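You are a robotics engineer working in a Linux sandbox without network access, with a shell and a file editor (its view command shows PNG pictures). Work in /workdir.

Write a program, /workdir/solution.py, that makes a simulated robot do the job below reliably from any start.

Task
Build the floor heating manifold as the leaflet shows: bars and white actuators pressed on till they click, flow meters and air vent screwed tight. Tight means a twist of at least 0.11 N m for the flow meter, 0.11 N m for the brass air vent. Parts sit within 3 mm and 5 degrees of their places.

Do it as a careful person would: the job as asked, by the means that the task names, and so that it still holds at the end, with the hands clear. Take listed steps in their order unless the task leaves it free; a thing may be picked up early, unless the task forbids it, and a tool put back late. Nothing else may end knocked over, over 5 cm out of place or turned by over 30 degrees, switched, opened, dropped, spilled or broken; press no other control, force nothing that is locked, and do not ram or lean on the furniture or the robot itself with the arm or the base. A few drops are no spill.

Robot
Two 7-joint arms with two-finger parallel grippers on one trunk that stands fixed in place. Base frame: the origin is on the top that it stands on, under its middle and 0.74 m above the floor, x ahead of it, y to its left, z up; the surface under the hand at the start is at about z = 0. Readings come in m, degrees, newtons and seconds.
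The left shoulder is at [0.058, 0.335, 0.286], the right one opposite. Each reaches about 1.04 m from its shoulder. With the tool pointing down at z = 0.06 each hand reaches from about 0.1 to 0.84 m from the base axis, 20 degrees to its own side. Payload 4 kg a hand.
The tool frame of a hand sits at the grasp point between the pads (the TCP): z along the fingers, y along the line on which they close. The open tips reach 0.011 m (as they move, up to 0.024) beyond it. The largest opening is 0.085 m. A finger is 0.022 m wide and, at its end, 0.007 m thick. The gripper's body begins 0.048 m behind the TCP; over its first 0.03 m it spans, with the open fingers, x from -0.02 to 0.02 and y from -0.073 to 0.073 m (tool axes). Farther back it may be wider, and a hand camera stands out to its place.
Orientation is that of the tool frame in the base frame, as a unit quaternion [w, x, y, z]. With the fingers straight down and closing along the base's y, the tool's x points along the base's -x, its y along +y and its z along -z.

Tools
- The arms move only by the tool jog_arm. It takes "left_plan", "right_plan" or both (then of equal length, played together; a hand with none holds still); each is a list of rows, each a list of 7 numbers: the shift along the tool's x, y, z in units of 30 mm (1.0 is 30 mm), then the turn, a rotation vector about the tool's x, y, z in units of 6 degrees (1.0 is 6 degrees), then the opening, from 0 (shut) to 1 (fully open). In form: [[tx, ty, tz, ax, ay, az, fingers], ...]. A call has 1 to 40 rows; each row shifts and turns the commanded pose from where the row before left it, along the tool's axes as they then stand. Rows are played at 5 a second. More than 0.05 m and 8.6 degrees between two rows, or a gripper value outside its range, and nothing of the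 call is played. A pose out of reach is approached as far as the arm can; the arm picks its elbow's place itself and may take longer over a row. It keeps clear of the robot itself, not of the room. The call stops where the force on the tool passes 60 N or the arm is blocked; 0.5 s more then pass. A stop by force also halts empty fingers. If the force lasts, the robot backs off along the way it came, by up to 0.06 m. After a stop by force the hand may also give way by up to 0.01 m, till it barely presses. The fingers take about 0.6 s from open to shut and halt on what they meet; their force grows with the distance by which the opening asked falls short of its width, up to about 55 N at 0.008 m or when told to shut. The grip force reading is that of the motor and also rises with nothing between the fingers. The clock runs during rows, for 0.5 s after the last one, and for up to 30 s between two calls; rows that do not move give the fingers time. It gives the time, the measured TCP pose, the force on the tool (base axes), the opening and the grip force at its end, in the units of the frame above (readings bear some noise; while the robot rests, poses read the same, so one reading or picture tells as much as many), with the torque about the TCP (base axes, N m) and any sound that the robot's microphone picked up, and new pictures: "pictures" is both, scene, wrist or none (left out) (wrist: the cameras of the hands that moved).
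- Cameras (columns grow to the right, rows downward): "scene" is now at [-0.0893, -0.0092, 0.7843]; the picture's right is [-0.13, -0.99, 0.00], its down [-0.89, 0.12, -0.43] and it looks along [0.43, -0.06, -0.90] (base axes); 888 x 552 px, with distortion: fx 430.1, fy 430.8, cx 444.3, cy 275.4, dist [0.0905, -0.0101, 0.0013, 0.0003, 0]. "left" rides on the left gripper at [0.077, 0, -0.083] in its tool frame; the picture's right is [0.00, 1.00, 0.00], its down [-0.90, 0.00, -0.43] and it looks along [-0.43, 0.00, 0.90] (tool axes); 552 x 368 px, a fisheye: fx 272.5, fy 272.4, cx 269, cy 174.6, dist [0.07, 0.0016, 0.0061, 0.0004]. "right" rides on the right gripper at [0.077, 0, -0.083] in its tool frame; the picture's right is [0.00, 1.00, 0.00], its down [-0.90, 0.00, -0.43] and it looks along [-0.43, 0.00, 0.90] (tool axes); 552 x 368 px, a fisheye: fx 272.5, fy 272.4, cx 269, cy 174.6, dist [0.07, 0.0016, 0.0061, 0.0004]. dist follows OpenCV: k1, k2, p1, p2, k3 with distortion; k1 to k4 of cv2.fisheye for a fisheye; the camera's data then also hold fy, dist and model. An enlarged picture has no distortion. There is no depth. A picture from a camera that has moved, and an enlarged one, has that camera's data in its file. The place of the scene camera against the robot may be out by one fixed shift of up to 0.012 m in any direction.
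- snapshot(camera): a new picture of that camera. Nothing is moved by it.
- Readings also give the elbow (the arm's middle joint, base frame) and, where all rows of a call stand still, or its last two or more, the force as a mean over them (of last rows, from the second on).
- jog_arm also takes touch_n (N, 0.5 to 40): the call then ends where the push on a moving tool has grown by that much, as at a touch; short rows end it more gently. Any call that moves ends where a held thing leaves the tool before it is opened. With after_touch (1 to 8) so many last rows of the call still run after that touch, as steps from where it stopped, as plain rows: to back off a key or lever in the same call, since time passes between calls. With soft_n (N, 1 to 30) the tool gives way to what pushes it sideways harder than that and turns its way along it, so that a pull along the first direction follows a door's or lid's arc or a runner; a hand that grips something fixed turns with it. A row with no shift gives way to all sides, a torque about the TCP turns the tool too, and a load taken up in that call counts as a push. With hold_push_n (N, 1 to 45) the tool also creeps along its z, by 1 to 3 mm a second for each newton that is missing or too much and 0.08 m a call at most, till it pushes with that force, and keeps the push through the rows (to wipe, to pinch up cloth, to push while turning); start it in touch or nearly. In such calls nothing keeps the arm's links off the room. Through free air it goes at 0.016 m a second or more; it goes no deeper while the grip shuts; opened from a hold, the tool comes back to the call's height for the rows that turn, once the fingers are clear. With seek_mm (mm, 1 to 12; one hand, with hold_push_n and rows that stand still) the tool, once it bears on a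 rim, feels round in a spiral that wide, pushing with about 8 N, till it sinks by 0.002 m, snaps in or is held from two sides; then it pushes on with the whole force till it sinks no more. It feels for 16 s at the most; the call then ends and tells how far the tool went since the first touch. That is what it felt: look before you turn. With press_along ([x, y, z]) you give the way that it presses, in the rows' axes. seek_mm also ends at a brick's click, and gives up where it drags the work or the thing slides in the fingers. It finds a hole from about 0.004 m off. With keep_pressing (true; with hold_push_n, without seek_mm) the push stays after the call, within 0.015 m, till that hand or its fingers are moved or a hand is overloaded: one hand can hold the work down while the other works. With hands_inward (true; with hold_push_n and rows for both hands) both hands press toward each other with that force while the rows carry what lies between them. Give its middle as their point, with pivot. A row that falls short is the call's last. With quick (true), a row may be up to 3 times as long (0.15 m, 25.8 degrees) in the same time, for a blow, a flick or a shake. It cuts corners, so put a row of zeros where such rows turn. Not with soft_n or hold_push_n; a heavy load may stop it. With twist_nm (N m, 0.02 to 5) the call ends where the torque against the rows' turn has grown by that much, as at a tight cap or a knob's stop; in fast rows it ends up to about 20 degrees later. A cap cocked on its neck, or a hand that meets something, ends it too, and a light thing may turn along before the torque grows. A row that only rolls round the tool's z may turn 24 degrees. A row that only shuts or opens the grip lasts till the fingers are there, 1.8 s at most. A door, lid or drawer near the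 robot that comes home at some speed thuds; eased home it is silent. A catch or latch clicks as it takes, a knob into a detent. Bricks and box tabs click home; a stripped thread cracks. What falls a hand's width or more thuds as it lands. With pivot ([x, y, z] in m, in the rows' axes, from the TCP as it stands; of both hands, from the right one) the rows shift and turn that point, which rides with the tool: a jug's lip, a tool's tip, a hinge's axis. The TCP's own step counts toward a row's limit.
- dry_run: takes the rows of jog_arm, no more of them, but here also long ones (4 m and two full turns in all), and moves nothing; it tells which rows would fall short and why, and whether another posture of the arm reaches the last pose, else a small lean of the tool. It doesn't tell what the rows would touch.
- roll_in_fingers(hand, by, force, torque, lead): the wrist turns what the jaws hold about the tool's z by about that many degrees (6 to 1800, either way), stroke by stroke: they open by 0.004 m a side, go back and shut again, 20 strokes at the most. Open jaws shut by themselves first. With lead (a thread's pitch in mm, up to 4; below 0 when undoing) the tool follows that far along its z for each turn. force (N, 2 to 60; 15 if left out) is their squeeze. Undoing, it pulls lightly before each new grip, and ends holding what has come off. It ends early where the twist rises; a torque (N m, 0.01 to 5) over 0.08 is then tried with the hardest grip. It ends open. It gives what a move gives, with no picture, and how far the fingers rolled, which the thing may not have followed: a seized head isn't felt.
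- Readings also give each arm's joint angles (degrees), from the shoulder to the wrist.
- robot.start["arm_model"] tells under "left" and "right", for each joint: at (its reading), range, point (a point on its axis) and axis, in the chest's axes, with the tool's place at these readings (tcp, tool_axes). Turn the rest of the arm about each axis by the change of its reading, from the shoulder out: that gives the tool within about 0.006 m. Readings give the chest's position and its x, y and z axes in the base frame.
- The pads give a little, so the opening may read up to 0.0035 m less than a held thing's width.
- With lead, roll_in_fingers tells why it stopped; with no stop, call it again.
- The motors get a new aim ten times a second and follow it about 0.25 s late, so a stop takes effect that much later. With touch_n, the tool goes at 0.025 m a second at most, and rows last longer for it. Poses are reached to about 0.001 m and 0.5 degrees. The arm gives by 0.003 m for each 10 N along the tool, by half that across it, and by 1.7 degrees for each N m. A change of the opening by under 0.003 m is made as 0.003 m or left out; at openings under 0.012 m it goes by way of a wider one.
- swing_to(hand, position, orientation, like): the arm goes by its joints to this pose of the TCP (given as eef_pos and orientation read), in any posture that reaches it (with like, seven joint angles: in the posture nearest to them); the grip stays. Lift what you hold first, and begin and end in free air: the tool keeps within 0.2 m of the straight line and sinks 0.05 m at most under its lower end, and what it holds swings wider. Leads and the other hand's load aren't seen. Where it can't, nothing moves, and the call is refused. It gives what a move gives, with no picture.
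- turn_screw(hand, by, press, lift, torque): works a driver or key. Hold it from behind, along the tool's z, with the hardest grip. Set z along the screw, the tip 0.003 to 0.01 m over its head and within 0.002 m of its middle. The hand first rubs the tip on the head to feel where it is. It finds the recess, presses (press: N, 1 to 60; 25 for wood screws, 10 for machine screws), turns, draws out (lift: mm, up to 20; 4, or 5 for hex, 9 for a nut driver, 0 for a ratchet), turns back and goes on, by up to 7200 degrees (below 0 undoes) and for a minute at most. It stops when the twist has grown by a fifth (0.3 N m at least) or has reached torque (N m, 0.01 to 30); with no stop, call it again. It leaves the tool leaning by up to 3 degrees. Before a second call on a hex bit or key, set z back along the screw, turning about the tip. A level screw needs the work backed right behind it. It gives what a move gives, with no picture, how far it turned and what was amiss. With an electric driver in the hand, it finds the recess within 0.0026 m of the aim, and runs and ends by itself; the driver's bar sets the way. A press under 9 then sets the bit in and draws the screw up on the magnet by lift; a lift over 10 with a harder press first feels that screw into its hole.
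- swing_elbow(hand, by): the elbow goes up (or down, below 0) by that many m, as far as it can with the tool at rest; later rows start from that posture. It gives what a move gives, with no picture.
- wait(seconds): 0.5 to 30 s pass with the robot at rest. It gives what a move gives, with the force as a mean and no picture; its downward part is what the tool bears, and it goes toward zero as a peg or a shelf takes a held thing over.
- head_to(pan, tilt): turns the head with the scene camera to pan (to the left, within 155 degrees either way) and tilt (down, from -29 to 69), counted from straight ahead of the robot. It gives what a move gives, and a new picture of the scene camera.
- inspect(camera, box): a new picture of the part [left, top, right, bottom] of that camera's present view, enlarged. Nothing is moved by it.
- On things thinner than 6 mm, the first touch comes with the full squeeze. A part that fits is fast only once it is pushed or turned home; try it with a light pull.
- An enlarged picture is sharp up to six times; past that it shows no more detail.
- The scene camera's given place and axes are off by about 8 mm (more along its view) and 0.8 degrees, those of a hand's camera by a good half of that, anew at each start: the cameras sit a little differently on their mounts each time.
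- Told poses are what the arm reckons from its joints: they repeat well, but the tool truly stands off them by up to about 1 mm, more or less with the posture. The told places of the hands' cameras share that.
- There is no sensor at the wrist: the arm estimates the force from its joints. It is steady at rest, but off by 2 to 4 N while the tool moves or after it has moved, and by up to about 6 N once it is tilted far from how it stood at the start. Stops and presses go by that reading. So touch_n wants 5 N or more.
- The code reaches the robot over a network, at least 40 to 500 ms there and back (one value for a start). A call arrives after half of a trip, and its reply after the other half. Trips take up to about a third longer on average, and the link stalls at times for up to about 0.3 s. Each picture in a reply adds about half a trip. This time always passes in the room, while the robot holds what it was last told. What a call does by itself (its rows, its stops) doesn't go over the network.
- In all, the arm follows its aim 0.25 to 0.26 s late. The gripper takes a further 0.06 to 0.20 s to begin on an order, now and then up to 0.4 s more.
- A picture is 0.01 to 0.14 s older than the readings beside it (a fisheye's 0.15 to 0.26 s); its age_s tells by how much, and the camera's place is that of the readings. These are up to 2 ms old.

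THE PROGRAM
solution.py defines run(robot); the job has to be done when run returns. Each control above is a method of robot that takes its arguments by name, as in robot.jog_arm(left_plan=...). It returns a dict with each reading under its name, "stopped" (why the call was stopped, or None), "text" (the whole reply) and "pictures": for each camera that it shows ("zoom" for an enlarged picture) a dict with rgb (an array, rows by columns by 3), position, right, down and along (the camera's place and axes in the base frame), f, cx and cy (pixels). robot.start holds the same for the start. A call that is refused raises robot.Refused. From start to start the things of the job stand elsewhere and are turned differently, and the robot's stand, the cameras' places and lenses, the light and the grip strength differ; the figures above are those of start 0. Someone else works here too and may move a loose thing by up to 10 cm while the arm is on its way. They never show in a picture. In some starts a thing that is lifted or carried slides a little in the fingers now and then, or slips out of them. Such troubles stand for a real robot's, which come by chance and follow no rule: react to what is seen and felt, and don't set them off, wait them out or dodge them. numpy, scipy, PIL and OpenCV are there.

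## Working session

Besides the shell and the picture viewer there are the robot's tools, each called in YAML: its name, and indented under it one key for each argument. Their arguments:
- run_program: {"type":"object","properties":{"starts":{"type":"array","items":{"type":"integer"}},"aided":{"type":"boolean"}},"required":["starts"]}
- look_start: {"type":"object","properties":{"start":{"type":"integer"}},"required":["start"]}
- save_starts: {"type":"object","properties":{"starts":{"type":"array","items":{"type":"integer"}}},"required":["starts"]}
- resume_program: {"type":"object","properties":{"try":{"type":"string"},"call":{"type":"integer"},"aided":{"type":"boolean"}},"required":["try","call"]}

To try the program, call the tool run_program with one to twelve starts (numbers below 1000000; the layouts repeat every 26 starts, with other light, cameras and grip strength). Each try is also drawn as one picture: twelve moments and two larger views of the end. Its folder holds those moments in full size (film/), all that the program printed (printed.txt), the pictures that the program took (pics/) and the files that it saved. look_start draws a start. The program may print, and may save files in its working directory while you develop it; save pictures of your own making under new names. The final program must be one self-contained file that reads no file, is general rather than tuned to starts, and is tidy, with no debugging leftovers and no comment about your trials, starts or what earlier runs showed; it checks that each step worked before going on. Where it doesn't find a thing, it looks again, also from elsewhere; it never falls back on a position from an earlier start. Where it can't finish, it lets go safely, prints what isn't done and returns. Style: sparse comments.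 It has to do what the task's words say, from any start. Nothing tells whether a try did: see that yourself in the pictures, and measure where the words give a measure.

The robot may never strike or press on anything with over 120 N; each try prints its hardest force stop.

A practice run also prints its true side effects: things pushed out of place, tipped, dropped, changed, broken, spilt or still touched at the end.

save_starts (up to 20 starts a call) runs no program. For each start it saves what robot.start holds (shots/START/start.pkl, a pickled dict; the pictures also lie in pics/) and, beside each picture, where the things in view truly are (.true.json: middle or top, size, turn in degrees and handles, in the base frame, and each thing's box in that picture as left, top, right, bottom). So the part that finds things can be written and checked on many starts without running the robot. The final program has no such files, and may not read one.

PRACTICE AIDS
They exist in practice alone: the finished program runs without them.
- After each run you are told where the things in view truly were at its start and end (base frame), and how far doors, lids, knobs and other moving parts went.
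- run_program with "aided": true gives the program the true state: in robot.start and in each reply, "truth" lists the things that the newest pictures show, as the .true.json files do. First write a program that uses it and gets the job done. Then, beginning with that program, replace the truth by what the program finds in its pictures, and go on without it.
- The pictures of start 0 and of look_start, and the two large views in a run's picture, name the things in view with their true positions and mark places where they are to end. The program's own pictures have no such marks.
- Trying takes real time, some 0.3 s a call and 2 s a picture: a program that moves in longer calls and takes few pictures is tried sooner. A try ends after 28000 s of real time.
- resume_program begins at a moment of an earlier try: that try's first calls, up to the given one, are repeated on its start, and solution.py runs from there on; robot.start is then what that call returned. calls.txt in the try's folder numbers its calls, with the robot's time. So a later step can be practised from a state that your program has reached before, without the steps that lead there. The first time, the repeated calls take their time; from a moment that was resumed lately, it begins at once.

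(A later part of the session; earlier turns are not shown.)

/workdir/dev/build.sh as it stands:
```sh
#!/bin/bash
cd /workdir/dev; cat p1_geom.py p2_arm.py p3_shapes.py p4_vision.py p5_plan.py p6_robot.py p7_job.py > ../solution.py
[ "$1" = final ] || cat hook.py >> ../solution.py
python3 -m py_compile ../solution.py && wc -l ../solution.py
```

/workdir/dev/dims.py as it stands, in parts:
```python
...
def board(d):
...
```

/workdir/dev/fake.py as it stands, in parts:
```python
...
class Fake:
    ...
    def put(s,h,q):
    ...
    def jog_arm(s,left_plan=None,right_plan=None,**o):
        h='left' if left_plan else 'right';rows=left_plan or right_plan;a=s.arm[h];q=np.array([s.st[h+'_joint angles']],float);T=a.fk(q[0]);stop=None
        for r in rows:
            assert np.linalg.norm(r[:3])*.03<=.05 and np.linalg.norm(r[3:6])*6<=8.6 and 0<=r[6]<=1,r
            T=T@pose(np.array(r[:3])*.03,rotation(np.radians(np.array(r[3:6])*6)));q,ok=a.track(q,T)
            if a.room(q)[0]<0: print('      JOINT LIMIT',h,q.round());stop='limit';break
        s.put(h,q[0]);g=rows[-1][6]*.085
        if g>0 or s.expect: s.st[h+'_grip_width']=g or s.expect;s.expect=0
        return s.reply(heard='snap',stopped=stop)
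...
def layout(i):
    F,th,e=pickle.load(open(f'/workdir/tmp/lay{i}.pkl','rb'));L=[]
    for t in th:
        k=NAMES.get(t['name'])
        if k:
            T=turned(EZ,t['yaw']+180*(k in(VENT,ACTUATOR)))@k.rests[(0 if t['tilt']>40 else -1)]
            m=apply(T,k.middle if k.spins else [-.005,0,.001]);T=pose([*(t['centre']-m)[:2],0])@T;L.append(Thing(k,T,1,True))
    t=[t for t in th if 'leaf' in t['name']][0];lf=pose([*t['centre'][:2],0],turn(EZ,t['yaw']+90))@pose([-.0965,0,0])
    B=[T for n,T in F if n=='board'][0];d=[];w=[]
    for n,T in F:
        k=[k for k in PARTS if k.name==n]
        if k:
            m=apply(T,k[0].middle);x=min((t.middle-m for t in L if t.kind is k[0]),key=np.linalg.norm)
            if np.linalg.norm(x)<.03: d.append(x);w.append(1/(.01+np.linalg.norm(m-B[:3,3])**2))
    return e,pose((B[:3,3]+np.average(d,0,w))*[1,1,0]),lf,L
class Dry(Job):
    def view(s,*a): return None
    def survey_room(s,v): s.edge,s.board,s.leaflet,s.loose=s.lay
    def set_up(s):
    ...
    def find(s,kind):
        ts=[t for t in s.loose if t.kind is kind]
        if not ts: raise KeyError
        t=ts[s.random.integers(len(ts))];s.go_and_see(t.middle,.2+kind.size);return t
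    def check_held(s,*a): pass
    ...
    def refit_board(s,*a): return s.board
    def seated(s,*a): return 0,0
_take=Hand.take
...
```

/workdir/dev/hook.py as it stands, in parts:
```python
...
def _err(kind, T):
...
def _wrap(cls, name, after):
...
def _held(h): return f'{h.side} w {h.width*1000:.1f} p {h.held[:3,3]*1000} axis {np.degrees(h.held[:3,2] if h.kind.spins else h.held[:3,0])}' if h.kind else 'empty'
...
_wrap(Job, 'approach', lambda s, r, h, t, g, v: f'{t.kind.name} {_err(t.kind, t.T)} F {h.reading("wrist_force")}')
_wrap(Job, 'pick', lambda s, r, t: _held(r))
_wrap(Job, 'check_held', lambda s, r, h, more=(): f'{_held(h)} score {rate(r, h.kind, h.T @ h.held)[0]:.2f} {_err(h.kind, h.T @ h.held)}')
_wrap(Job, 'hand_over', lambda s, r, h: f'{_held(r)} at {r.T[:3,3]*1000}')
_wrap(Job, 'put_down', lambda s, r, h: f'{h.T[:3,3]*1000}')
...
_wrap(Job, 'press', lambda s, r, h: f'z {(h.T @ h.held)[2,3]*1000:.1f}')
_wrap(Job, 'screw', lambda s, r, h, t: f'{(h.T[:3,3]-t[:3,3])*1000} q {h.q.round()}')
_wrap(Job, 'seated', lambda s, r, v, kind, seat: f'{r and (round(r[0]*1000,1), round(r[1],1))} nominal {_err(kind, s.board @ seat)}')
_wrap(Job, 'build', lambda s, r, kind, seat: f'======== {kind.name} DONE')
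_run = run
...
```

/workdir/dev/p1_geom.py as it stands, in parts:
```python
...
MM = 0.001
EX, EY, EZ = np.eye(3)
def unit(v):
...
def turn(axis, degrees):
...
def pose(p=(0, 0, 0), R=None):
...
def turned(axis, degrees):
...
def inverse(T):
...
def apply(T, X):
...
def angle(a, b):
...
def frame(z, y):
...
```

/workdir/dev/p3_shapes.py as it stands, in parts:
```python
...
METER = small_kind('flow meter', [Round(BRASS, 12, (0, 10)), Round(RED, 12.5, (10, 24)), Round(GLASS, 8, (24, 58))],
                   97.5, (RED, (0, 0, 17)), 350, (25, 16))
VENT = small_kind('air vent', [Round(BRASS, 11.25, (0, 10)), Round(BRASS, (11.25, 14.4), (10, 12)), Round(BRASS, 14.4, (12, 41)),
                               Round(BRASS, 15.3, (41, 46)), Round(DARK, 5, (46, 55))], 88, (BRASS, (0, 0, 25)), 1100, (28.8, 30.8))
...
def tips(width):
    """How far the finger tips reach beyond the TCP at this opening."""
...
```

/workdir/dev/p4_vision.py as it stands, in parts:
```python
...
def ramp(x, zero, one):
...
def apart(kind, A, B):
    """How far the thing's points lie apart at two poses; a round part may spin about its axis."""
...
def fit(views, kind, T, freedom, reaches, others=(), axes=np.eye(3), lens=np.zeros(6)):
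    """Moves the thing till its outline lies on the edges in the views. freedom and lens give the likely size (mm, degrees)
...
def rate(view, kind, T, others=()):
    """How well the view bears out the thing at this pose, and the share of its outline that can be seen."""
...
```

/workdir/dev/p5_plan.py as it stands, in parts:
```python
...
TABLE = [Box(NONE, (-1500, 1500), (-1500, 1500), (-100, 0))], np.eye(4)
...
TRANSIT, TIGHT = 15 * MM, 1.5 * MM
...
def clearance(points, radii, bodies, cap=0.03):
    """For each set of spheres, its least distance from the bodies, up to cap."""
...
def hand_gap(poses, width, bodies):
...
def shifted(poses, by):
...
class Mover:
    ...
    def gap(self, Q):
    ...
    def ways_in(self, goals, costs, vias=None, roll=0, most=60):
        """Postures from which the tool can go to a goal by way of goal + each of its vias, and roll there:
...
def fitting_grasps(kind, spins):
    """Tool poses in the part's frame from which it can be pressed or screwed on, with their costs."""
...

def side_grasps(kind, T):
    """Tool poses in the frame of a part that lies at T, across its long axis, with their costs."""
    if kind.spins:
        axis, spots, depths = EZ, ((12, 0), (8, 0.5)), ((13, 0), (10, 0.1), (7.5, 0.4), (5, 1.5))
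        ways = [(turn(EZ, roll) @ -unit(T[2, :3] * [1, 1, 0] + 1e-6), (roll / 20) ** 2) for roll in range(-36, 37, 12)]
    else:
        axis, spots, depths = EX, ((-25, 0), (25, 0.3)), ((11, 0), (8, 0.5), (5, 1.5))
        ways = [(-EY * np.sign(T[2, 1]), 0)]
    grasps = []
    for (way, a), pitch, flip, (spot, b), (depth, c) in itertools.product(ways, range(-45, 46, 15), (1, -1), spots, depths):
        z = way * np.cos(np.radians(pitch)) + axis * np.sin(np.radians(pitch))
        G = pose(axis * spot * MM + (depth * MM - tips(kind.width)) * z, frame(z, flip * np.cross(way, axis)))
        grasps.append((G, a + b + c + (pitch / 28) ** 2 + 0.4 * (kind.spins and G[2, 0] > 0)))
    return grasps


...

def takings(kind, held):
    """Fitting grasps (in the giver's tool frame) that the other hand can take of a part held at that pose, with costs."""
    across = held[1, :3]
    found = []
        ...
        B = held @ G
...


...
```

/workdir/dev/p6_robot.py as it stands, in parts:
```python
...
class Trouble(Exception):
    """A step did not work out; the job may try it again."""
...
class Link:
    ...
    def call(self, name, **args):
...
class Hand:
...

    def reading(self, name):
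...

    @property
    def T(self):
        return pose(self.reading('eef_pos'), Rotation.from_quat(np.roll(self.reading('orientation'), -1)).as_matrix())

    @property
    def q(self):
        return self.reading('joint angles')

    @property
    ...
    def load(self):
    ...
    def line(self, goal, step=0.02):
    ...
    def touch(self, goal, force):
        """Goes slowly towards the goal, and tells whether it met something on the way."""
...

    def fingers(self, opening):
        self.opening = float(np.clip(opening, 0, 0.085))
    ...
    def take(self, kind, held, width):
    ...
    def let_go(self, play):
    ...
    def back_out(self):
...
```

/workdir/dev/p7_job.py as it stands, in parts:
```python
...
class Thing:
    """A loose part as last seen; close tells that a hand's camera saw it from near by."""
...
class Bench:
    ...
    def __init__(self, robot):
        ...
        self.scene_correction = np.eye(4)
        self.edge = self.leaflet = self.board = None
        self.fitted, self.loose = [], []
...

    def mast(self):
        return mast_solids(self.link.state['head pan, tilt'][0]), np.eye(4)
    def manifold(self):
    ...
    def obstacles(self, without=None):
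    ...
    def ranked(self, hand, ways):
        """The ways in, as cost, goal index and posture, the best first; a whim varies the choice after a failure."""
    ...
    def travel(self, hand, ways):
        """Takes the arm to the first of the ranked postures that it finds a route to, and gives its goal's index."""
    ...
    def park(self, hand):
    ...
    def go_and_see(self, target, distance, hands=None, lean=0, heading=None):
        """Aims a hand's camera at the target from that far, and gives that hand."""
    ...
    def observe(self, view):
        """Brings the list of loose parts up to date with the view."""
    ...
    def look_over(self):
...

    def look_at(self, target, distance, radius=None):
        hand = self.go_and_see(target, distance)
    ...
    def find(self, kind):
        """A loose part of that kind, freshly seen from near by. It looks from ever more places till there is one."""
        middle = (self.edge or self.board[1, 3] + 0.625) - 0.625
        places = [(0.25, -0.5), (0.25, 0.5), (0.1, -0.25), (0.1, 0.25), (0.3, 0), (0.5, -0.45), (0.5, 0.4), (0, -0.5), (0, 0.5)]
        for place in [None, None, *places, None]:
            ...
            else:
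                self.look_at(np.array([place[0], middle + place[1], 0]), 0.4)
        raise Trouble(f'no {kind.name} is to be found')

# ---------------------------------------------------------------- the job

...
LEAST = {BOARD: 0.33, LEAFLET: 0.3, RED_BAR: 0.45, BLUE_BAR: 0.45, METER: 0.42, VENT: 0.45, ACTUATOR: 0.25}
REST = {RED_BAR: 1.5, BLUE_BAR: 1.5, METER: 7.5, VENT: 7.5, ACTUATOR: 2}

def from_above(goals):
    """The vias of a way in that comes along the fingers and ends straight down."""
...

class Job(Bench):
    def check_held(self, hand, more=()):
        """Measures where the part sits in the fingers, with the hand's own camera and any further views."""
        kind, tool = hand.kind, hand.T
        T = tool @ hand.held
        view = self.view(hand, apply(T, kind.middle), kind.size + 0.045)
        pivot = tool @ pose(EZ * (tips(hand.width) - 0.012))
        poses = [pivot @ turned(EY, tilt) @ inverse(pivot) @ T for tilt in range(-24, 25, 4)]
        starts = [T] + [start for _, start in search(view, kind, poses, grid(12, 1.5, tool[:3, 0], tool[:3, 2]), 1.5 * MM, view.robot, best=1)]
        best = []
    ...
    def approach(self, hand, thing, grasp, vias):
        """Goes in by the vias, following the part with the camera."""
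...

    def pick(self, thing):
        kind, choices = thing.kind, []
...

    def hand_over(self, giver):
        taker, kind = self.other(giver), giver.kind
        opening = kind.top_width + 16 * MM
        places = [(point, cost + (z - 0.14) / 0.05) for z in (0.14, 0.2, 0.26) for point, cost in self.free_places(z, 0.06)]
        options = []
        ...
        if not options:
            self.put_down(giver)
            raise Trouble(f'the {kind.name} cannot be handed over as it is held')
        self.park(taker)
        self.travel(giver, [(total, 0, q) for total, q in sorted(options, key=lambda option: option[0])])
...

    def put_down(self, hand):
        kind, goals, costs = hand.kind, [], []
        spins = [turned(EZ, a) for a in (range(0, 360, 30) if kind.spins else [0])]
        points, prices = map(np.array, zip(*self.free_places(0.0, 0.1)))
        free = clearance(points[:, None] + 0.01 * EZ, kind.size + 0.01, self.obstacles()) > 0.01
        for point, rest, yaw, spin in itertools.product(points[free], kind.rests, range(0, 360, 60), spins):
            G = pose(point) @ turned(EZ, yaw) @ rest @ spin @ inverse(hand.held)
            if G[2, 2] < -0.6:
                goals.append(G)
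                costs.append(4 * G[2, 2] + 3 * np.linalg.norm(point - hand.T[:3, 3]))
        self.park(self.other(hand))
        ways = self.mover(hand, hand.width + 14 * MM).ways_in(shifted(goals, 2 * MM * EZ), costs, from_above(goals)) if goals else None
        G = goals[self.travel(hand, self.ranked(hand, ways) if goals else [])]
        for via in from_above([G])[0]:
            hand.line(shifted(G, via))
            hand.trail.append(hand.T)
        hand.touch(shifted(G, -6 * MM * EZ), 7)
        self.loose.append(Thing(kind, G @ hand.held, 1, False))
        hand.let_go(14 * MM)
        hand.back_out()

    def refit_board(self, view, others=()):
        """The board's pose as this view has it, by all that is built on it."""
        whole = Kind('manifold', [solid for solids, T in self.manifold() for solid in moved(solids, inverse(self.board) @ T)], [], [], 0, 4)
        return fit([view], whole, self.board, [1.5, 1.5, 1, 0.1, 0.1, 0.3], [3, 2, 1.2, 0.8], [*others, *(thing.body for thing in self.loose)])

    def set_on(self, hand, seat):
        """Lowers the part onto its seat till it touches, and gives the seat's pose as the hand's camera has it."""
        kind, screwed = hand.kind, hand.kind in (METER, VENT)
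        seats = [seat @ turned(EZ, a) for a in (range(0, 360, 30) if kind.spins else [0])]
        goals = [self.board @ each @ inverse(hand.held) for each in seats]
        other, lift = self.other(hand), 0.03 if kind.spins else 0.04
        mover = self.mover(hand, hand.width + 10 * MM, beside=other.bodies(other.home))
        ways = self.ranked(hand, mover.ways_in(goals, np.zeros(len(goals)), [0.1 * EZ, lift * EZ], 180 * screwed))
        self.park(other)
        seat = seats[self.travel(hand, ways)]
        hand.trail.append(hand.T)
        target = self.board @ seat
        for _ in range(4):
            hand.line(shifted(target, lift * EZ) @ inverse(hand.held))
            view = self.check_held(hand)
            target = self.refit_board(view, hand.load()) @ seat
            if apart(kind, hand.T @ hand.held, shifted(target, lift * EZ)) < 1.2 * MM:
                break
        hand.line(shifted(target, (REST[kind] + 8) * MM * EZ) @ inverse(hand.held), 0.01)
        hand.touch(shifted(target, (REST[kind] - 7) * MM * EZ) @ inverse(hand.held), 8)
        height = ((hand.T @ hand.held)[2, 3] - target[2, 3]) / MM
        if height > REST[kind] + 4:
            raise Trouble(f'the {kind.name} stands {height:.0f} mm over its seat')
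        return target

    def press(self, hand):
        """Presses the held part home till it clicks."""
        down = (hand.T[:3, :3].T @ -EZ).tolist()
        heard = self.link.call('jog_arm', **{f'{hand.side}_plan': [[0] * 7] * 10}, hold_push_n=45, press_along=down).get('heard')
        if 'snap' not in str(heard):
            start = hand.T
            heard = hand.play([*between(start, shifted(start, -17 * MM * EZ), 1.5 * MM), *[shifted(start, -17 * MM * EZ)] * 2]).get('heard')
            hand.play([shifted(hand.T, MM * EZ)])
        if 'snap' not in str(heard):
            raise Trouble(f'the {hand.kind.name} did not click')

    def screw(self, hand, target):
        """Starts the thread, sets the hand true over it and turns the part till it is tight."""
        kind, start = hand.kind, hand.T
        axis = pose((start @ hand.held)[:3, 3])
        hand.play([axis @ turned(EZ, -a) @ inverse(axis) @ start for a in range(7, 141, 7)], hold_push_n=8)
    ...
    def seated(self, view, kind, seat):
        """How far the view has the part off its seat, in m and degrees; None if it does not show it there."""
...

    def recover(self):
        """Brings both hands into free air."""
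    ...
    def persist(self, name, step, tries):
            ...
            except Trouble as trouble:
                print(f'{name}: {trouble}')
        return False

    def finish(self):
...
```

```bash
cd /workdir; export OPENBLAS_NUM_THREADS=1; cat > tmp/ed.py <<'E'
def sub(f,a,b,n=1):
    f='/workdir/dev/'+f;s=open(f).read();assert s.count(a)>=1,(f,a);s=s.replace(a,b) if n==0 else s.replace(a,b,n);open(f,'w').write(s)
def between(f,a,b,new):
    "replace from the start of a up to (not including) b"
    f='/workdir/dev/'+f;s=open(f).read();i=s.index(a);j=s.index(b,i) if b else len(s);open(f,'w').write(s[:i]+new+s[j:])
E
python3 - <<'E'
exec(open('tmp/ed.py').read())
between('p5_plan.py','def side_grasps','def takings','''def side_grasps(kind, T, spots):
    """Tool poses in the frame of a part that lies at T, across its long axis at these spots, with their costs."""
    if kind.spins:
        axis, depths = EZ, ((13, 0), (10, 0.1), (7.5, 0.4), (5, 1.5))
        ways = [(turn(EZ, roll) @ -unit(T[2, :3] * [1, 1, 0]), (roll / 20) ** 2) for roll in range(-36, 37, 12)]
    else:
        axis, depths = EX, ((11, 0), (8, 0.5), (5, 1.5))
        ways = [(-EY * np.sign(T[2, 1]), 0)]
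    grasps = []
    for (way, a), pitch, flip, (b, spot), (depth, c) in itertools.product(ways, range(-45, 46, 15), (1, -1), enumerate(spots), depths):
        z = way * np.cos(np.radians(pitch)) + axis * np.sin(np.radians(pitch))
        G = pose(axis * spot * MM + (depth * MM - tips(kind.width)) * z, frame(z, flip * np.cross(way, axis)))
        grasps.append((G, a + 0.4 * b + c + (pitch / 28) ** 2 + 0.4 * (kind.spins and G[2, 0] > 0)))
    return grasps


def end_grasps(kind, T):
    """Tool poses in the frame of a round part that lies at T, with a finger at each of its ends, and their costs."""
    grasps = []
    for roll, flip, aside, (depth, c) in itertools.product(range(-48, 49, 12), (1, -1), (0, -4, 4), ((11, 0), (7.5, 0.3), (4.5, 1))):
        R = frame(turn(EZ, roll) @ -unit(T[2, :3] * [1, 1, 0]), flip * EZ)
        G = pose(kind.middle + R @ [aside * MM, 0, depth * MM - tips(2 * kind.middle[2])], R)
        grasps.append((G, c + (roll / 30) ** 2 + abs(aside) / 6))
    return grasps


def roomy_grasps(kind, T, grasps, width, bodies):
    """Those grasps of the part at T that leave the fingers room: tool pose, width, opening and cost."""
    poses, costs = T @ np.array([G for G, _ in grasps]), np.array([cost for _, cost in grasps])
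    keep = (hand_gap(poses, width, [TABLE]) > 2.2 * MM) & (poses[:, 2, 2] < -0.55)
    if not kind.spins:
        keep &= hand_gap(poses, width + 4 * MM, [(kind.solids, T)]) > 1.2 * MM
    poses, costs, best = poses[keep], costs[keep], {}
    for play, extra in ((20, 0), (12, 0.3), (7, 1.2)):
        opening = width + play * MM
        gaps = np.minimum(hand_gap(poses, opening, bodies), hand_gap(poses, width, bodies))
        for G, gap_, cost in zip(poses, gaps, costs + extra + 5 * (1 - np.minimum(gaps / (7 * MM), 1)) ** 2):
            key = tuple(np.round(G[:3, :3], 2).ravel()), 0 if kind.spins else round((inverse(T) @ G)[0, 3], 2)
            if gap_ > TIGHT and cost < best.get(key, [np.inf])[-1]:
                best[key] = G, width, opening, cost
    return sorted(best.values(), key=lambda choice: choice[-1])


def handy_grasps(kind, T, bodies):
    """Grasps from which the part can be fitted, at once or after a handover."""
    if T[2, 2] > 0.75:
        grasps = fitting_grasps(kind, [turn(EZ, a) @ EY for a in range(0, 360, 30)])
        return roomy_grasps(kind, T, grasps, kind.top_width, bodies)
    found = []
    for G, width, opening, cost in roomy_grasps(kind, T, side_grasps(kind, T, (12, 8) if kind.spins else (-25, 25)), kind.width, bodies)[:36]:
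        found += [(G, width, opening, cost + extra) for _, extra in takings(kind, inverse(G) @ T)[:1]]
    return found


def spare_grasps(kind, T, bodies):
    """Grasps that only serve to lay the part in a better place."""
    if T[2, 2] > 0.75:
        return []
    if kind.spins:
        ways = [(end_grasps(kind, T), 2 * kind.middle[2]), (side_grasps(kind, T, (24, 12)), kind.width), (side_grasps(kind, T, [38]), kind.top_width)]
    else:
        ways = [(side_grasps(kind, T, (-25, 25, -70, 75)), kind.width)]
    return [(*choice, cost + 5) for grasps, width in ways for *choice, cost in roomy_grasps(kind, T, grasps, width, bodies)]


''')
between('p7_job.py','    def pick(self','    def hand_over','''    def plan_grip(self, thing, choices, roll):
        """For each hand and opening that allow some of the choices: the cost, the hand, these choices and their ways in."""
        plans = []
        for hand, opening in itertools.product(self.hands, {choice[2] for choice in choices}):
            other, some = self.other(hand), [choice for choice in choices if choice[2] == opening]
            goals, costs = [choice[0] for choice in some], [choice[3] for choice in some]
            mover = self.mover(hand, opening, thing, other.bodies(other.home))
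            ways = self.ranked(hand, mover.ways_in(goals, costs, from_above(goals), roll))
            if ways:
                plans.append((ways[0][0] + np.linalg.norm(hand.arm.shoulder - thing.middle), hand, some, ways))
        return plans

    def grip(self, thing, roll=0):
        """Shuts the better hand on the part where it lies, and gives that hand."""
        kind, bodies = thing.kind, self.obstacles(thing)
        plans = self.plan_grip(thing, handy_grasps(kind, thing.T, bodies), roll)
        if all(plan[0] > 6 for plan in plans):
            plans += self.plan_grip(thing, spare_grasps(kind, thing.T, bodies), roll)
        if not plans:
            raise Trouble(f'there is no way to grip the {kind.name}')
        _, hand, some, ways = min(plans, key=lambda plan: plan[0])
        self.park(self.other(hand))
        hand.fingers(some[0][2])
        G, width, _, _ = some[self.travel(hand, ways)]
        grasp = inverse(thing.T) @ G
        self.approach(hand, thing, grasp, from_above([G])[0])
        G = thing.T @ grasp
        if hand.touch(G, 10) and gap(hand.T, G)[0] > 3 * MM:
            raise Trouble(f'the fingers met something over the {kind.name}')
        hand.take(kind, inverse(grasp), width)
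        self.loose = [other for other in self.loose if other is not thing]
        return hand

    def free_places(self, height, room):
        """Places over the table with their costs; the dearest are those over the board."""
        points = np.array([(x, y, height) for x in (0.22, 0.28, 0.34) for y in self.middle + np.arange(-0.45, 0.46, 0.05)])
        outside = np.abs(apply(inverse(self.board), points)[:, 1]) - 0.15
        return points, 2.5 * ramp(outside, room, 0) + (points[:, 1] / 0.3) ** 2

''')
sub('p7_job.py','''    def hand_over(self, giver):
        taker''','''    def hand_over(self, giver):
        """Passes the part to the other hand, which takes it from its top; gives that hand, or None if it cannot be done."""
        taker''')
sub('p7_job.py',"for point, cost in self.free_places(z, 0.06)]","for point, cost in zip(*self.free_places(z, 0.06))]")
sub('p7_job.py','''            self.put_down(giver)
            raise Trouble(f'the {kind.name} cannot be handed over as it is held')
''','''            return None
''')
between('p7_job.py','    def put_down','    def refit_board','''    def put_down(self, hand):
        """Lays the part on the table, well away from other things."""
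        kind, goals, costs = hand.kind, [], []
        rests = [turned(EZ, yaw) @ rest @ turned(EZ, spin) for yaw in range(0, 360, 45) for rest in kind.rests
                 for spin in (range(0, 360, 20) if kind.spins else [0])]
        tools = [G for G in rests @ inverse(hand.held) if G[2, 2] < -0.6]
        points, _ = self.free_places(0, 0.1)
        points = points[np.argsort(np.linalg.norm(points - hand.T[:3, 3], axis=1))]
        rooms = clearance(points[:, None] + 0.01 * EZ, kind.size, [*self.obstacles(), *(body for each in self.hands for body in each.bodies(each.home))], 0.06)
        for (point, room), G in itertools.product(zip(points[rooms > 0.015], rooms[rooms > 0.015]), tools):
            goals.append(shifted(G, point - apply(G @ hand.held, kind.middle) * [1, 1, 0]))
            costs.append(6 * G[2, 2] + 3 * np.linalg.norm(point - hand.T[:3, 3]) - 50 * room)
        if not goals:
            raise Trouble(f'there is no place to put the {kind.name} down')
        goals, costs = np.array(goals)[np.argsort(costs)[:300]], np.sort(costs)[:300]
        self.park(self.other(hand))
        ways = self.mover(hand, hand.width + 12 * MM).ways_in(shifted(goals, 2 * MM * EZ), costs, from_above(goals))
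        G = goals[self.travel(hand, self.ranked(hand, ways))]
        hand.trail.append(hand.T)
        hand.line(shifted(G, 0.03 * EZ))
        hand.trail.append(hand.T)
        hand.touch(shifted(G, -4 * MM * EZ), 7)
        self.loose.append(Thing(kind, G @ hand.held, 2, False))
        hand.let_go(12 * MM)
        hand.back_out()

    def fetch(self, kind):
        """A hand that holds a part of that kind from its top, ready to be fitted."""
        for _ in range(3):
            hand = self.holder() or self.grip(self.find(kind))
            hand.back_out()
            self.check_held(hand)
            taker = hand if hand.held[2, 2] < -0.9 else self.hand_over(hand)
            if taker:
                return taker
            self.put_down(hand)
        raise Trouble(f'the {kind.name} cannot be taken in a way that suits its fitting')

''')
between('p7_job.py','    def set_on','    def recover','''    def set_on(self, hand, seat):
        """Lowers the part onto its seat till it touches, and gives the seat's pose as the hand's camera has it."""
        kind = hand.kind
        seats = [seat @ turned(EZ, a) for a in (range(0, 360, 30) if kind.spins else [0])]
        goals = [self.board @ each @ inverse(hand.held) for each in seats]
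        other, lift = self.other(hand), 0.03 if kind.spins else 0.04
        mover = self.mover(hand, hand.width + 10 * MM, beside=other.bodies(other.home))
        ways = self.ranked(hand, mover.ways_in(goals, np.zeros(len(goals)), [0.1 * EZ, lift * EZ], 180 * (kind in SCREWED)))
        self.park(other)
        self.at_seat, self.fast = True, False
        seat = seats[self.travel(hand, ways)]
        hand.trail.append(hand.T)
        self.check_held(hand)
        target = self.board @ seat
        for _ in range(4):
            hand.line(shifted(target, lift * EZ) @ inverse(hand.held))
            view = self.check_held(hand)
            target = self.refit_board(view, hand.load()) @ seat
            if apart(kind, hand.T @ hand.held, shifted(target, lift * EZ)) < (2 if kind.spins else 5) * MM:
                break
        hand.line(shifted(target, (REST[kind] + 8) * MM * EZ) @ inverse(hand.held), 0.01)
        hand.touch(shifted(target, (REST[kind] - 7) * MM * EZ) @ inverse(hand.held), 8)
        if self.height(hand, target) > REST[kind] + 3:
            hand.hold(15, seek_mm=4)
        if self.height(hand, target) > REST[kind] + 4:
            raise Trouble(f'the {kind.name} stands {self.height(hand, target):.0f} mm over its seat')
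        return target

    @staticmethod
    def height(hand, target):
        return ((hand.T @ hand.held)[2, 3] - target[2, 3]) / MM

    def press(self, hand):
        """Presses the held part home till it clicks."""
        heard = str(hand.hold(45).get('heard'))
        for _ in range(14):
            if 'snap' in heard or hand.reading('wrist_force')[2] > 54:
                break
            heard = str(hand.play([shifted(hand.T, -2 * MM * EZ)]).get('heard'))
        if 'snap' not in heard:
            raise Trouble(f'the {hand.kind.name} did not click')
        self.fast = True

    def start_thread(self, hand, target):
        """Gives the held part its first turn about its own axis, then sets the open hand true over it."""
        start = hand.T
        axis = pose((start @ hand.held)[:3, 3])
        hand.play([axis @ turned(EZ, -a) @ inverse(axis) @ start for a in range(7, 141, 7)], hold_push_n=8)
        true = pose([*target[:2, 3], hand.T[2, 3]], frame(-EZ, start[:3, 1]))
        hand.let_go(9 * MM)
        hand.line(true)

    def tighten(self, hand, kind):
        hand.kind = None
        for _ in range(4):
            reply = self.link.call('roll_in_fingers', hand=hand.side, by=720, torque=0.2, lead=2, force=25)
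            hand.opening = hand.width
            if 'torque asked for' in str(reply['stopped']):
                self.fast = True
                return
        raise Trouble(f'the {kind.name} does not come tight')

    def unscrew(self, hand):
        kind, hand.kind = hand.kind, None
        self.link.call('roll_in_fingers', hand=hand.side, by=-1440, lead=-2, force=40)
        hand.take(kind, hand.held, kind.top_width)
        raise Trouble(f'the {kind.name} had to be taken off again')

    def on_seat(self, hand, kind, seat):
        """The pose at which the hand's camera sees a part on that seat, or None."""
        view = self.view(hand, apply(self.board @ seat, kind.middle), 0.11)
        seen = self.refit_board(view) @ inverse(self.board)
        others = [(solids, seen @ T) for solids, T in self.manifold()]
        fits = [fit([view], kind, shifted(seen @ self.board @ seat, lift * MM * EZ), [1.5, 1.5, 4, 2, 2, 1], [5, 3, 2, 1.2, 0.8], others)
                for lift in (0, REST[kind])]
        score, T = max(((rate(view, kind, T, others)[0], T) for T in fits), key=lambda item: item[0])
        return inverse(seen) @ T if score > 0.6 * LEAST[kind] else None

    def is_home(self, kind, seat, T):
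        """Whether the part clicked or came tight, and is not seen off its place."""
        place = apply(self.board @ seat, kind.middle)
        return self.fast and (T is None or np.linalg.norm(apply(T, kind.middle) - place) < 3 * MM and angle(T[:3, 2], EZ) < 5)

    def build(self, kind, seat):
        T = None
        if self.at_seat and not self.holder():
            T = self.on_seat(self.go_and_see(apply(self.board @ seat, kind.middle), 0.25, lean=38), kind, seat)
        if not self.is_home(kind, seat, T):
            if T is None:
                hand = self.fetch(kind)
                target = self.set_on(hand, seat)
            else:
                hand = self.grip(Thing(kind, T, 1, True), 180 * (kind in SCREWED))
            if kind not in SCREWED:
                self.press(hand)
                hand.let_go(10 * MM)
            elif self.fast:
                self.unscrew(hand)
            else:
                if T is None:
                    self.start_thread(hand, target)
                self.tighten(hand, kind)
            hand.trail = [shifted(hand.T, 0.09 * EZ)]
            hand.back_out()
            if not self.is_home(kind, seat, self.on_seat(hand, kind, seat)):
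                raise Trouble(f'the {kind.name} does not sit right')
        self.fitted.append((kind, seat))
        self.at_seat = self.fast = False

''')
sub('p7_job.py',"REST = {","SCREWED = (METER, VENT)\nREST = {")
sub('p7_job.py','''class Job(Bench):
''','''class Job(Bench):
    """at_seat and fast tell that the part of the present step has been over its seat, and that it clicked or came tight."""

    at_seat = fast = False

    def holder(self):
        return next((hand for hand in self.hands if hand.kind), None)

''')
sub('p7_job.py','''        middle = (self.edge or self.board[1, 3] + 0.625) - 0.625
''','')
sub('p7_job.py',"middle + place[1]","self.middle + place[1]")
sub('p7_job.py','''    def mast(self):''','''    @property
    def middle(self):
        """The y of the table's middle."""
        return self.edge - 0.625 if self.edge else self.board[1, 3]

    def mast(self):''')
sub('p7_job.py','''                print(f'{name}: {trouble}')
''','''                print(f'{name}: {trouble}')
                self.lost = getattr(trouble, 'place', self.lost)
''')
sub('p7_job.py',"self.edge = self.leaflet = self.board = None","self.edge = self.leaflet = self.board = self.lost = None")
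between('p7_job.py','    def look_at','# ---------------------------------------------------------------- the job','''    def near(self, kind, point, distance):
        return [thing for thing in self.loose if thing.kind is kind and np.linalg.norm(thing.middle - point) < distance]

    def find(self, kind):
        """A loose part of that kind, freshly seen from near by. It looks from ever more places till there is one."""
        if self.lost is not None:
            known, place, self.lost = [thing.middle for thing in self.loose], self.lost * [1, 1, 0], None
            self.observe(self.view(self.go_and_see(place, 0.33)))
            for thing in self.loose:
                thing.score += all(np.linalg.norm(thing.middle - point) > 0.02 for point in known)
        places = [(0.25, -0.5), (0.25, 0.5), (0.1, -0.25), (0.1, 0.25), (0.3, 0), (0.5, -0.45), (0.5, 0.4), (0, -0.5), (0, 0.5)]
        for place in [None, *places, None, None]:
            for _ in range(5):
                things = [thing for thing in self.loose if thing.kind is kind]
                if not things:
                    break
                thing = max(things, key=lambda thing: thing.score + thing.close + self.whim * self.random.random())
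                self.loose.remove(thing)
                hand = self.go_and_see(thing.middle, 0.2 + kind.size)
                for radius in (0.06, 0.14):
                    self.observe(self.view(hand, thing.middle, kind.size + radius))
                    near = [each for each in self.near(kind, thing.middle, radius + 0.04) if each.close]
                    if near:
                        return min(near, key=lambda each: np.linalg.norm(each.middle - thing.middle))
            if place is None:
                self.look_over()
            else:
                self.observe(self.view(self.go_and_see(np.array([place[0], self.middle + place[1], 0]), 0.4)))
        raise Trouble(f'no {kind.name} is to be found')


''')
sub('p6_robot.py','''    def fingers(self''','''    def hold(self, force, **options):
        """Presses straight down with that force."""
        rows = [[0] * 6 + [self.opening / 0.085]] * 10
        return self.link.call('jog_arm', **{f'{self.side}_plan': rows}, hold_push_n=force, press_along=(-self.T[2, :3]).tolist(), **options)

    def fingers(self''')
sub('hook.py',"_wrap(Job, 'pick', lambda s, r, t: _held(r))","_wrap(Job, 'grip', lambda s, r, t, roll=0: _held(r))")
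sub('hook.py',"_wrap(Job, 'hand_over', lambda s, r, h: f'{_held(r)} at {r.T[:3,3]*1000}')","_wrap(Job, 'hand_over', lambda s, r, h: r and f'{_held(r)} at {r.T[:3,3]*1000}')")
between('hook.py',"_wrap(Job, 'screw'","_wrap(Job, 'build'",'''_wrap(Job, 'start_thread', lambda s, r, h, t: f'{(h.T[:3,3]-t[:3,3])*1000} q {h.q.round()}')
_wrap(Job, 'tighten', lambda s, r, h, k: f'{h.T[:3,3]*1000} q {h.q.round()}')
_wrap(Job, 'on_seat', lambda s, r, h, kind, seat: 'NONE' if r is None else f'off {(apply(r,kind.middle)-apply(s.board@seat,kind.middle))*1000} tilt {angle(r[:3,2],EZ):.1f} nominal {_err(kind, s.board @ seat)}')
''')
sub('fake.py',"    def seated(s,*a): return 0,0","    def on_seat(s,*a): return None\n    def height(s,*a): return 0")
sub('fake.py',"    t=[t for t in th if 'leaf' in t['name']][0];","    t=([t for t in th if 'leaf' in t['name']]+[dict(centre=[.58,e-.625,0],yaw=-90)])[0];")
sub('fake.py',"t=ts[s.random.integers(len(ts))]","t=max(ts,key=lambda t:t.score+s.random.random())")
sub('fake.py',"s.put(h,q[0]);","s.put(h,q[0]);s.st[h+'_wrist_force']=[0,0,0];")
E
(python3 dev/fake.py 0 1 3 4 6 7 > tmp/f0.txt 2>&1 &  python3 dev/fake.py 8 12 15 16 23 25 > tmp/f1.txt 2>&1; wait); cat tmp/f0.txt tmp/f1.txt | grep -v takes
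```

```text
layout 0 edge 0.55
  calls 357 swing s 319 time 56
layout 1 edge 0.54
  calls 385 swing s 357 time 53
layout 3 edge 0.45
  calls 359 swing s 348 time 48
layout 4 edge 0.66
PROBLEM actuator: no way was found for the left hand
PROBLEM actuator: no way was found for the left hand
  calls 376 swing s 380 time 90
layout 6 edge 0.44
PROBLEM flow meter: there is no way to grip the flow meter
PROBLEM flow meter: there is no way to grip the flow meter
PROBLEM flow meter: there is no way to grip the flow meter
FAILED
PROBLEM flow meter: there is no way to grip the flow meter
  calls 305 swing s 301 time 49
layout 7 edge 0.43
  calls 368 swing s 356 time 50
layout 8 edge 0.42
  calls 386 swing s 349 time 61
layout 12 edge 0.42
  calls 382 swing s 379 time 51
layout 15 edge 0.45
  calls 368 swing s 347 time 49
layout 16 edge 0.40
PROBLEM air vent: no way was found for the left hand
PROBLEM air vent: no way was found for the left hand
PROBLEM air vent: no way was found for the left hand
FAILED
  calls 322 swing s 317 time 43
layout 23 edge 0.44
PROBLEM actuator: no way was found for the right hand
PROBLEM actuator: no way was found for the right hand
PROBLEM actuator: no way was found for the right hand
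FAILED
  calls 356 swing s 344 time 49
layout 25 edge 0.42
  calls 363 swing s 312 time 56
```

```bash
cd /workdir; dev/build.sh
```

```text
1713 ../solution.py
```

run_program:
  starts: [2,0]
  aided: true

```text
start 2: the program ran to its end; ended at 1058 s after 396 calls; force stops 0; side effects: none; picture: runs/015_start2/film.png
truly, at the start (base frame, m): red manifold bar middle [0.385, 0.169, 0.018], turned -171.0 degrees; blue manifold bar middle [0.442, -0.503, 0.018], turned 55.0 degrees; flow meter middle [0.303, 0.374, 0.012], turned -8.0 degrees; valve actuator middle [0.443, -0.173, 0.02], turned -32.0 degrees; flow meter middle [0.105, 0.203, 0.012], turned -134.0 degrees; valve actuator middle [0.313, -0.34, 0.02], turned 87.0 degrees; flow meter middle [0.203, 0.096, 0.012], turned -21.0 degrees; valve actuator middle [0.234, -0.433, 0.02], turned -104.0 degrees; brass air vent middle [0.115, 0.116, 0.015], turned 7.0 degrees; manifold leaflet middle [0.587, -0.088, 0.133], turned -90.0 degrees
truly, at the end (base frame, m): red manifold bar middle [0.389, -0.066, 0.042], turned 12.0 degrees; blue manifold bar middle [0.248, -0.071, 0.053], turned -90.0 degrees; flow meter middle [0.35, -0.075, 0.09], turned 17.0 degrees; valve actuator middle [0.46, -0.184, 0.02], turned -33.0 degrees; flow meter middle [0.442, -0.092, 0.012], turned 96.0 degrees; valve actuator middle [0.313, -0.34, 0.02], turned 87.0 degrees; flow meter middle [0.445, -0.146, 0.012], turned 133.0 degrees; valve actuator middle [0.234, -0.433, 0.02], turned -104.0 degrees; brass air vent middle [0.115, 0.116, 0.015], turned 7.0 degrees
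6  [ 443.7 -145.5   11.6] err [-1.3  0.5 -0.4] tilt 97.5/98
        air vent 0.77  [114.1 116.8  14.9] err [-0.9  0.8 -0.1] tilt 88.0/88
        actuator 0.51  [ 233.2 -430.5   20. ] err [-0.8  2.5  0. ] tilt 90.0/90
        actuator 0.45  [ 312.5 -340.    20. ] err [-0.5  0.   0. ] tilt 90.0/90
        actuator 0.44  [ 459.5 -183.3   20. ] err [-0.5  0.7  0. ] tilt 90.0/90
  [374] 1017s cpu 0.0 travel right [ 403.2 -186.1  145.6] z [ 1.4  1.4 -9.8] q [ 16.  16.  -3. 124.  -9.  30.  34.] cost 0.75 n 592
  [375] 1017s cpu 0.7 observe 
        flow meter 0.92 close [ 445.7 -146.7   11.6] err [ 0.7 -0.7 -0.4] tilt 97.5/98
        flow meter 0.54 close [436.1 -84.4  11.6] err [ 2.1 -0.4 -0.4] tilt 97.5/98
        actuator 0.71 close [ 460.8 -184.4   20. ] err [ 0.8 -0.4 -0. ] tilt 90.0/90
  [376] 1023s cpu 0.0 travel right [ 299.2 -532.3  420.1] z [  0.  -0. -10.] q [-24.  -1.  16.  86.   0.  94.  40.] cost 0.00 n 1
  [378] 1028s cpu 0.0 travel left [ 454.2 -138.6  135.2] z [-1.  -0.9 -9.9] q [46. 50. -1. 62. -7. 68.  2.] cost 6.80 n 39
  [382] 1031s cpu 0.2 approach flow meter err [-0.3 -0.7 -0.4] tilt 97.5/98 F [ 0.  -1.8  2.2]
      [383] jog_arm stopped in row 10 (left hand): the force on the tool changed by as much as was asked; the commanded pose now lies on the row's line, as far along as the tool got
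  [383] grip FAILED the fingers met something over the flow meter
  [383] build FAILED the fingers met something over the flow meter
flow meter: the fingers met something over the flow meter
  [387] 1040s cpu 0.0 travel left [299.3 309.8 419.7] z [ -0.  -0. -10.] q [  6. -10.   1.  95.   0.  95.  -4.] cost 0.00 n 1
  [389] 1046s cpu 0.0 travel right [253.1 -79.9 224.7] z [ 4.6 -3.9 -8. ] q [ 80.  19.  -3. 112.  33.  73. -50.] cost 0.63 n 334
  [390] 1046s cpu 0.2 refit_board [-0.4 -0.2 -0.2]
  [390] 1046s cpu 0.3 on_seat off [ 0.3  0.5 -1.7] tilt 2.5 nominal err [ -8.3 -48.9   5.5] tilt 0.0/7
  [392] 1052s cpu 0.0 travel right [ 341.  -127.   228.3] z [  0.1   0.4 -10. ] q [ 36.   9.   2. 112.  -2.  57.  -3.] cost 0.78 n 83
  [394] approach FAILED the flow meter is not where it was
  [394] grip FAILED the flow meter is not where it was
  [394] build FAILED the flow meter is not where it was
flow meter: the flow meter is not where it was
  [396] 1058s cpu 0.0 travel right [ 298.9 -531.4  420.3] z [ -0.   -0.1 -10. ] q [-12.  -1.  27.  87.   1.  94.  39.] cost 0.00 n 1
Not fitted: flow meter, air vent, actuator, actuator, actuator
calls 396 cpu 90 wall 1055

start 0: the program ran to its end; ended at 1561 s after 574 calls; force stops 0; side effects: none; picture: runs/015_start0/film.png
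truly, at the start (base frame, m): red manifold bar middle [0.415, 0.292, 0.018], turned -116.0 degrees; blue manifold bar middle [0.319, -0.288, 0.018], turned -175.0 degrees; flow meter middle [0.168, -0.018, 0.012], turned -105.0 degrees; valve actuator middle [0.321, -0.432, 0.02], turned 5.0 degrees; flow meter middle [0.123, 0.219, 0.012], turned -42.0 degrees; valve actuator middle [0.495, -0.43, 0.02], turned -100.0 degrees; flow meter middle [0.224, 0.349, 0.012], turned -121.0 degrees; valve actuator middle [0.421, -0.175, 0.02], turned 80.0 degrees; brass air vent middle [0.245, 0.156, 0.015], turned 167.0 degrees; manifold leaflet middle [0.576, -0.112, 0.133], turned -86.0 degrees
truly, at the end (base frame, m): red manifold bar middle [0.342, -0.121, 0.052], turned -91.0 degrees; blue manifold bar middle [0.248, -0.071, 0.052], turned -90.0 degrees; flow meter middle [0.341, -0.174, 0.095], turned -162.0 degrees; valve actuator middle [0.248, -0.025, 0.092], turned 162.0 degrees; flow meter middle [0.342, -0.124, 0.095], turned 134.0 degrees; valve actuator middle [0.248, -0.125, 0.092], turned -90.0 degrees; flow meter middle [0.342, -0.074, 0.094], turned -108.0 degrees; valve actuator middle [0.248, -0.075, 0.092], turned 124.0 degrees; brass air vent middle [0.245, 0.156, 0.015], turned 167.0 degrees
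7] 1479s cpu 0.2 observe 
        actuator 0.81 close [ 495.  -430.7   20. ] err [-0.  -0.7  0. ] tilt 90.0/90
  [529] 1484s cpu 0.0 travel right [ 491.8 -444.9  139.7] z [  0.  -0. -10.] q [-15.  29.  -0. 101.   0.  50.  94.] cost 1.29 n 626
  [533] 1486s cpu 0.2 approach actuator err [-0.2 -0.9  0. ] tilt 90.0/90 F [-0.9 -0.3  0.7]
  [535] 1491s cpu 1.4 grip right w 39.6 p [-12.   -0.   10.1] axis [57.3  0.   0. ]
  [538] 1494s cpu 0.2 check_held right w 39.6 p [-11.6  -0.2  11. ] axis [57.3  0.2 -1. ] score 0.65 err [-0.7 -0.8 -0.7] tilt 89.0/90
  [544] 1507s cpu 0.1 travel right [339.7 168.5 139.7] z [-0.   4.9 -8.7] q [ 52.  33.   2. 104. -46.  27.  78.] cost 1.79 n 2
  [545] 1507s cpu 0.2 check_held right w 39.6 p [-11.4  -0.2  10.9] axis [57.3  0.3 -1.3] score 0.74 err [-0.4 -0.7 -1.1] tilt 59.4/61
  [549] 1519s cpu 0.0 travel left [339.9 254.2 178.3] z [-0.  -8.6 -5.1] q [-46.  36. -16. 126. -44.  65. 157.] cost 1.73 n 45
  [552] 1520s cpu 0.3 check_held right w 39.6 p [-11.6  -0.2  11.4] axis [57.3  0.2 -1.2] score 0.71 err [-0.4 -0.5 -1.3] tilt 59.4/61
  [559] 1534s cpu 0.0 travel right [ 298.9 -497.9  419.4] z [ -0.    0.1 -10. ] q [-33.  -3.   3.  89.  -0.  94.  35.] cost 0.00 n 1
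  [559] 1534s cpu 3.7 hand_over left w 40.0 p [-0.   0.  51.1] axis [  0.   -0.  -57.3] at [339.7 208.7 151.5]
  [563] 1544s cpu 0.1 travel left [ 247.3 -125.   216.7] z [ -0.  -0. -10.] q [68. 29.  1. 85. -1. 66. 24.] cost 0.83 n 81
  [564] 1544s cpu 0.2 check_held left w 40.0 p [-0.2 -0.1 50.8] axis [ -0.5   0.1 -57.3] score 0.67 err [-0.6  0.4 -0.1] tilt 0.6/1
  [566] 1546s cpu 0.2 check_held left w 40.0 p [-0.1 -0.1 50.9] axis [ -0.9   0.  -57.3] score 0.64 err [0.5 0.8 0.1] tilt 0.5/1
  [566] 1546s cpu 0.2 refit_board [-0.1  0.4  1. ]
      [568] jog_arm stopped in row 5 (left hand): the force on the tool changed by as much as was asked; the commanded pose now lies on the row's line, as far along as the tool got
  [568] 1550s cpu 0.9 set_on left over seat [-0.1 -0.   0.7] F [ 0.1 -1.7 -0.9] q [68. 37.  0. 92.  0. 53. 23.]
      [569] jog_arm heard: snap
  [569] 1552s cpu 0.0 press z 65.8
  [573] 1556s cpu 0.2 refit_board [-0.   0.6  0.1]
  [573] 1556s cpu 0.4 on_seat off [ 0.1 -0.6  1.2] tilt 0.4 nominal err [-0.1  0.1  0. ] tilt 0.0/0
  [573] 1556s cpu 7.9 build ======== actuator DONE
  [574] 1560s cpu 0.0 travel left [300.1 342.7 420.7] z [  0.1   0.  -10. ] q [ -1. -10.   2.  95.   0.  95.   2.] cost 0.00 n 1
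The manifold is built.
calls 574 cpu 163 wall 1592
```

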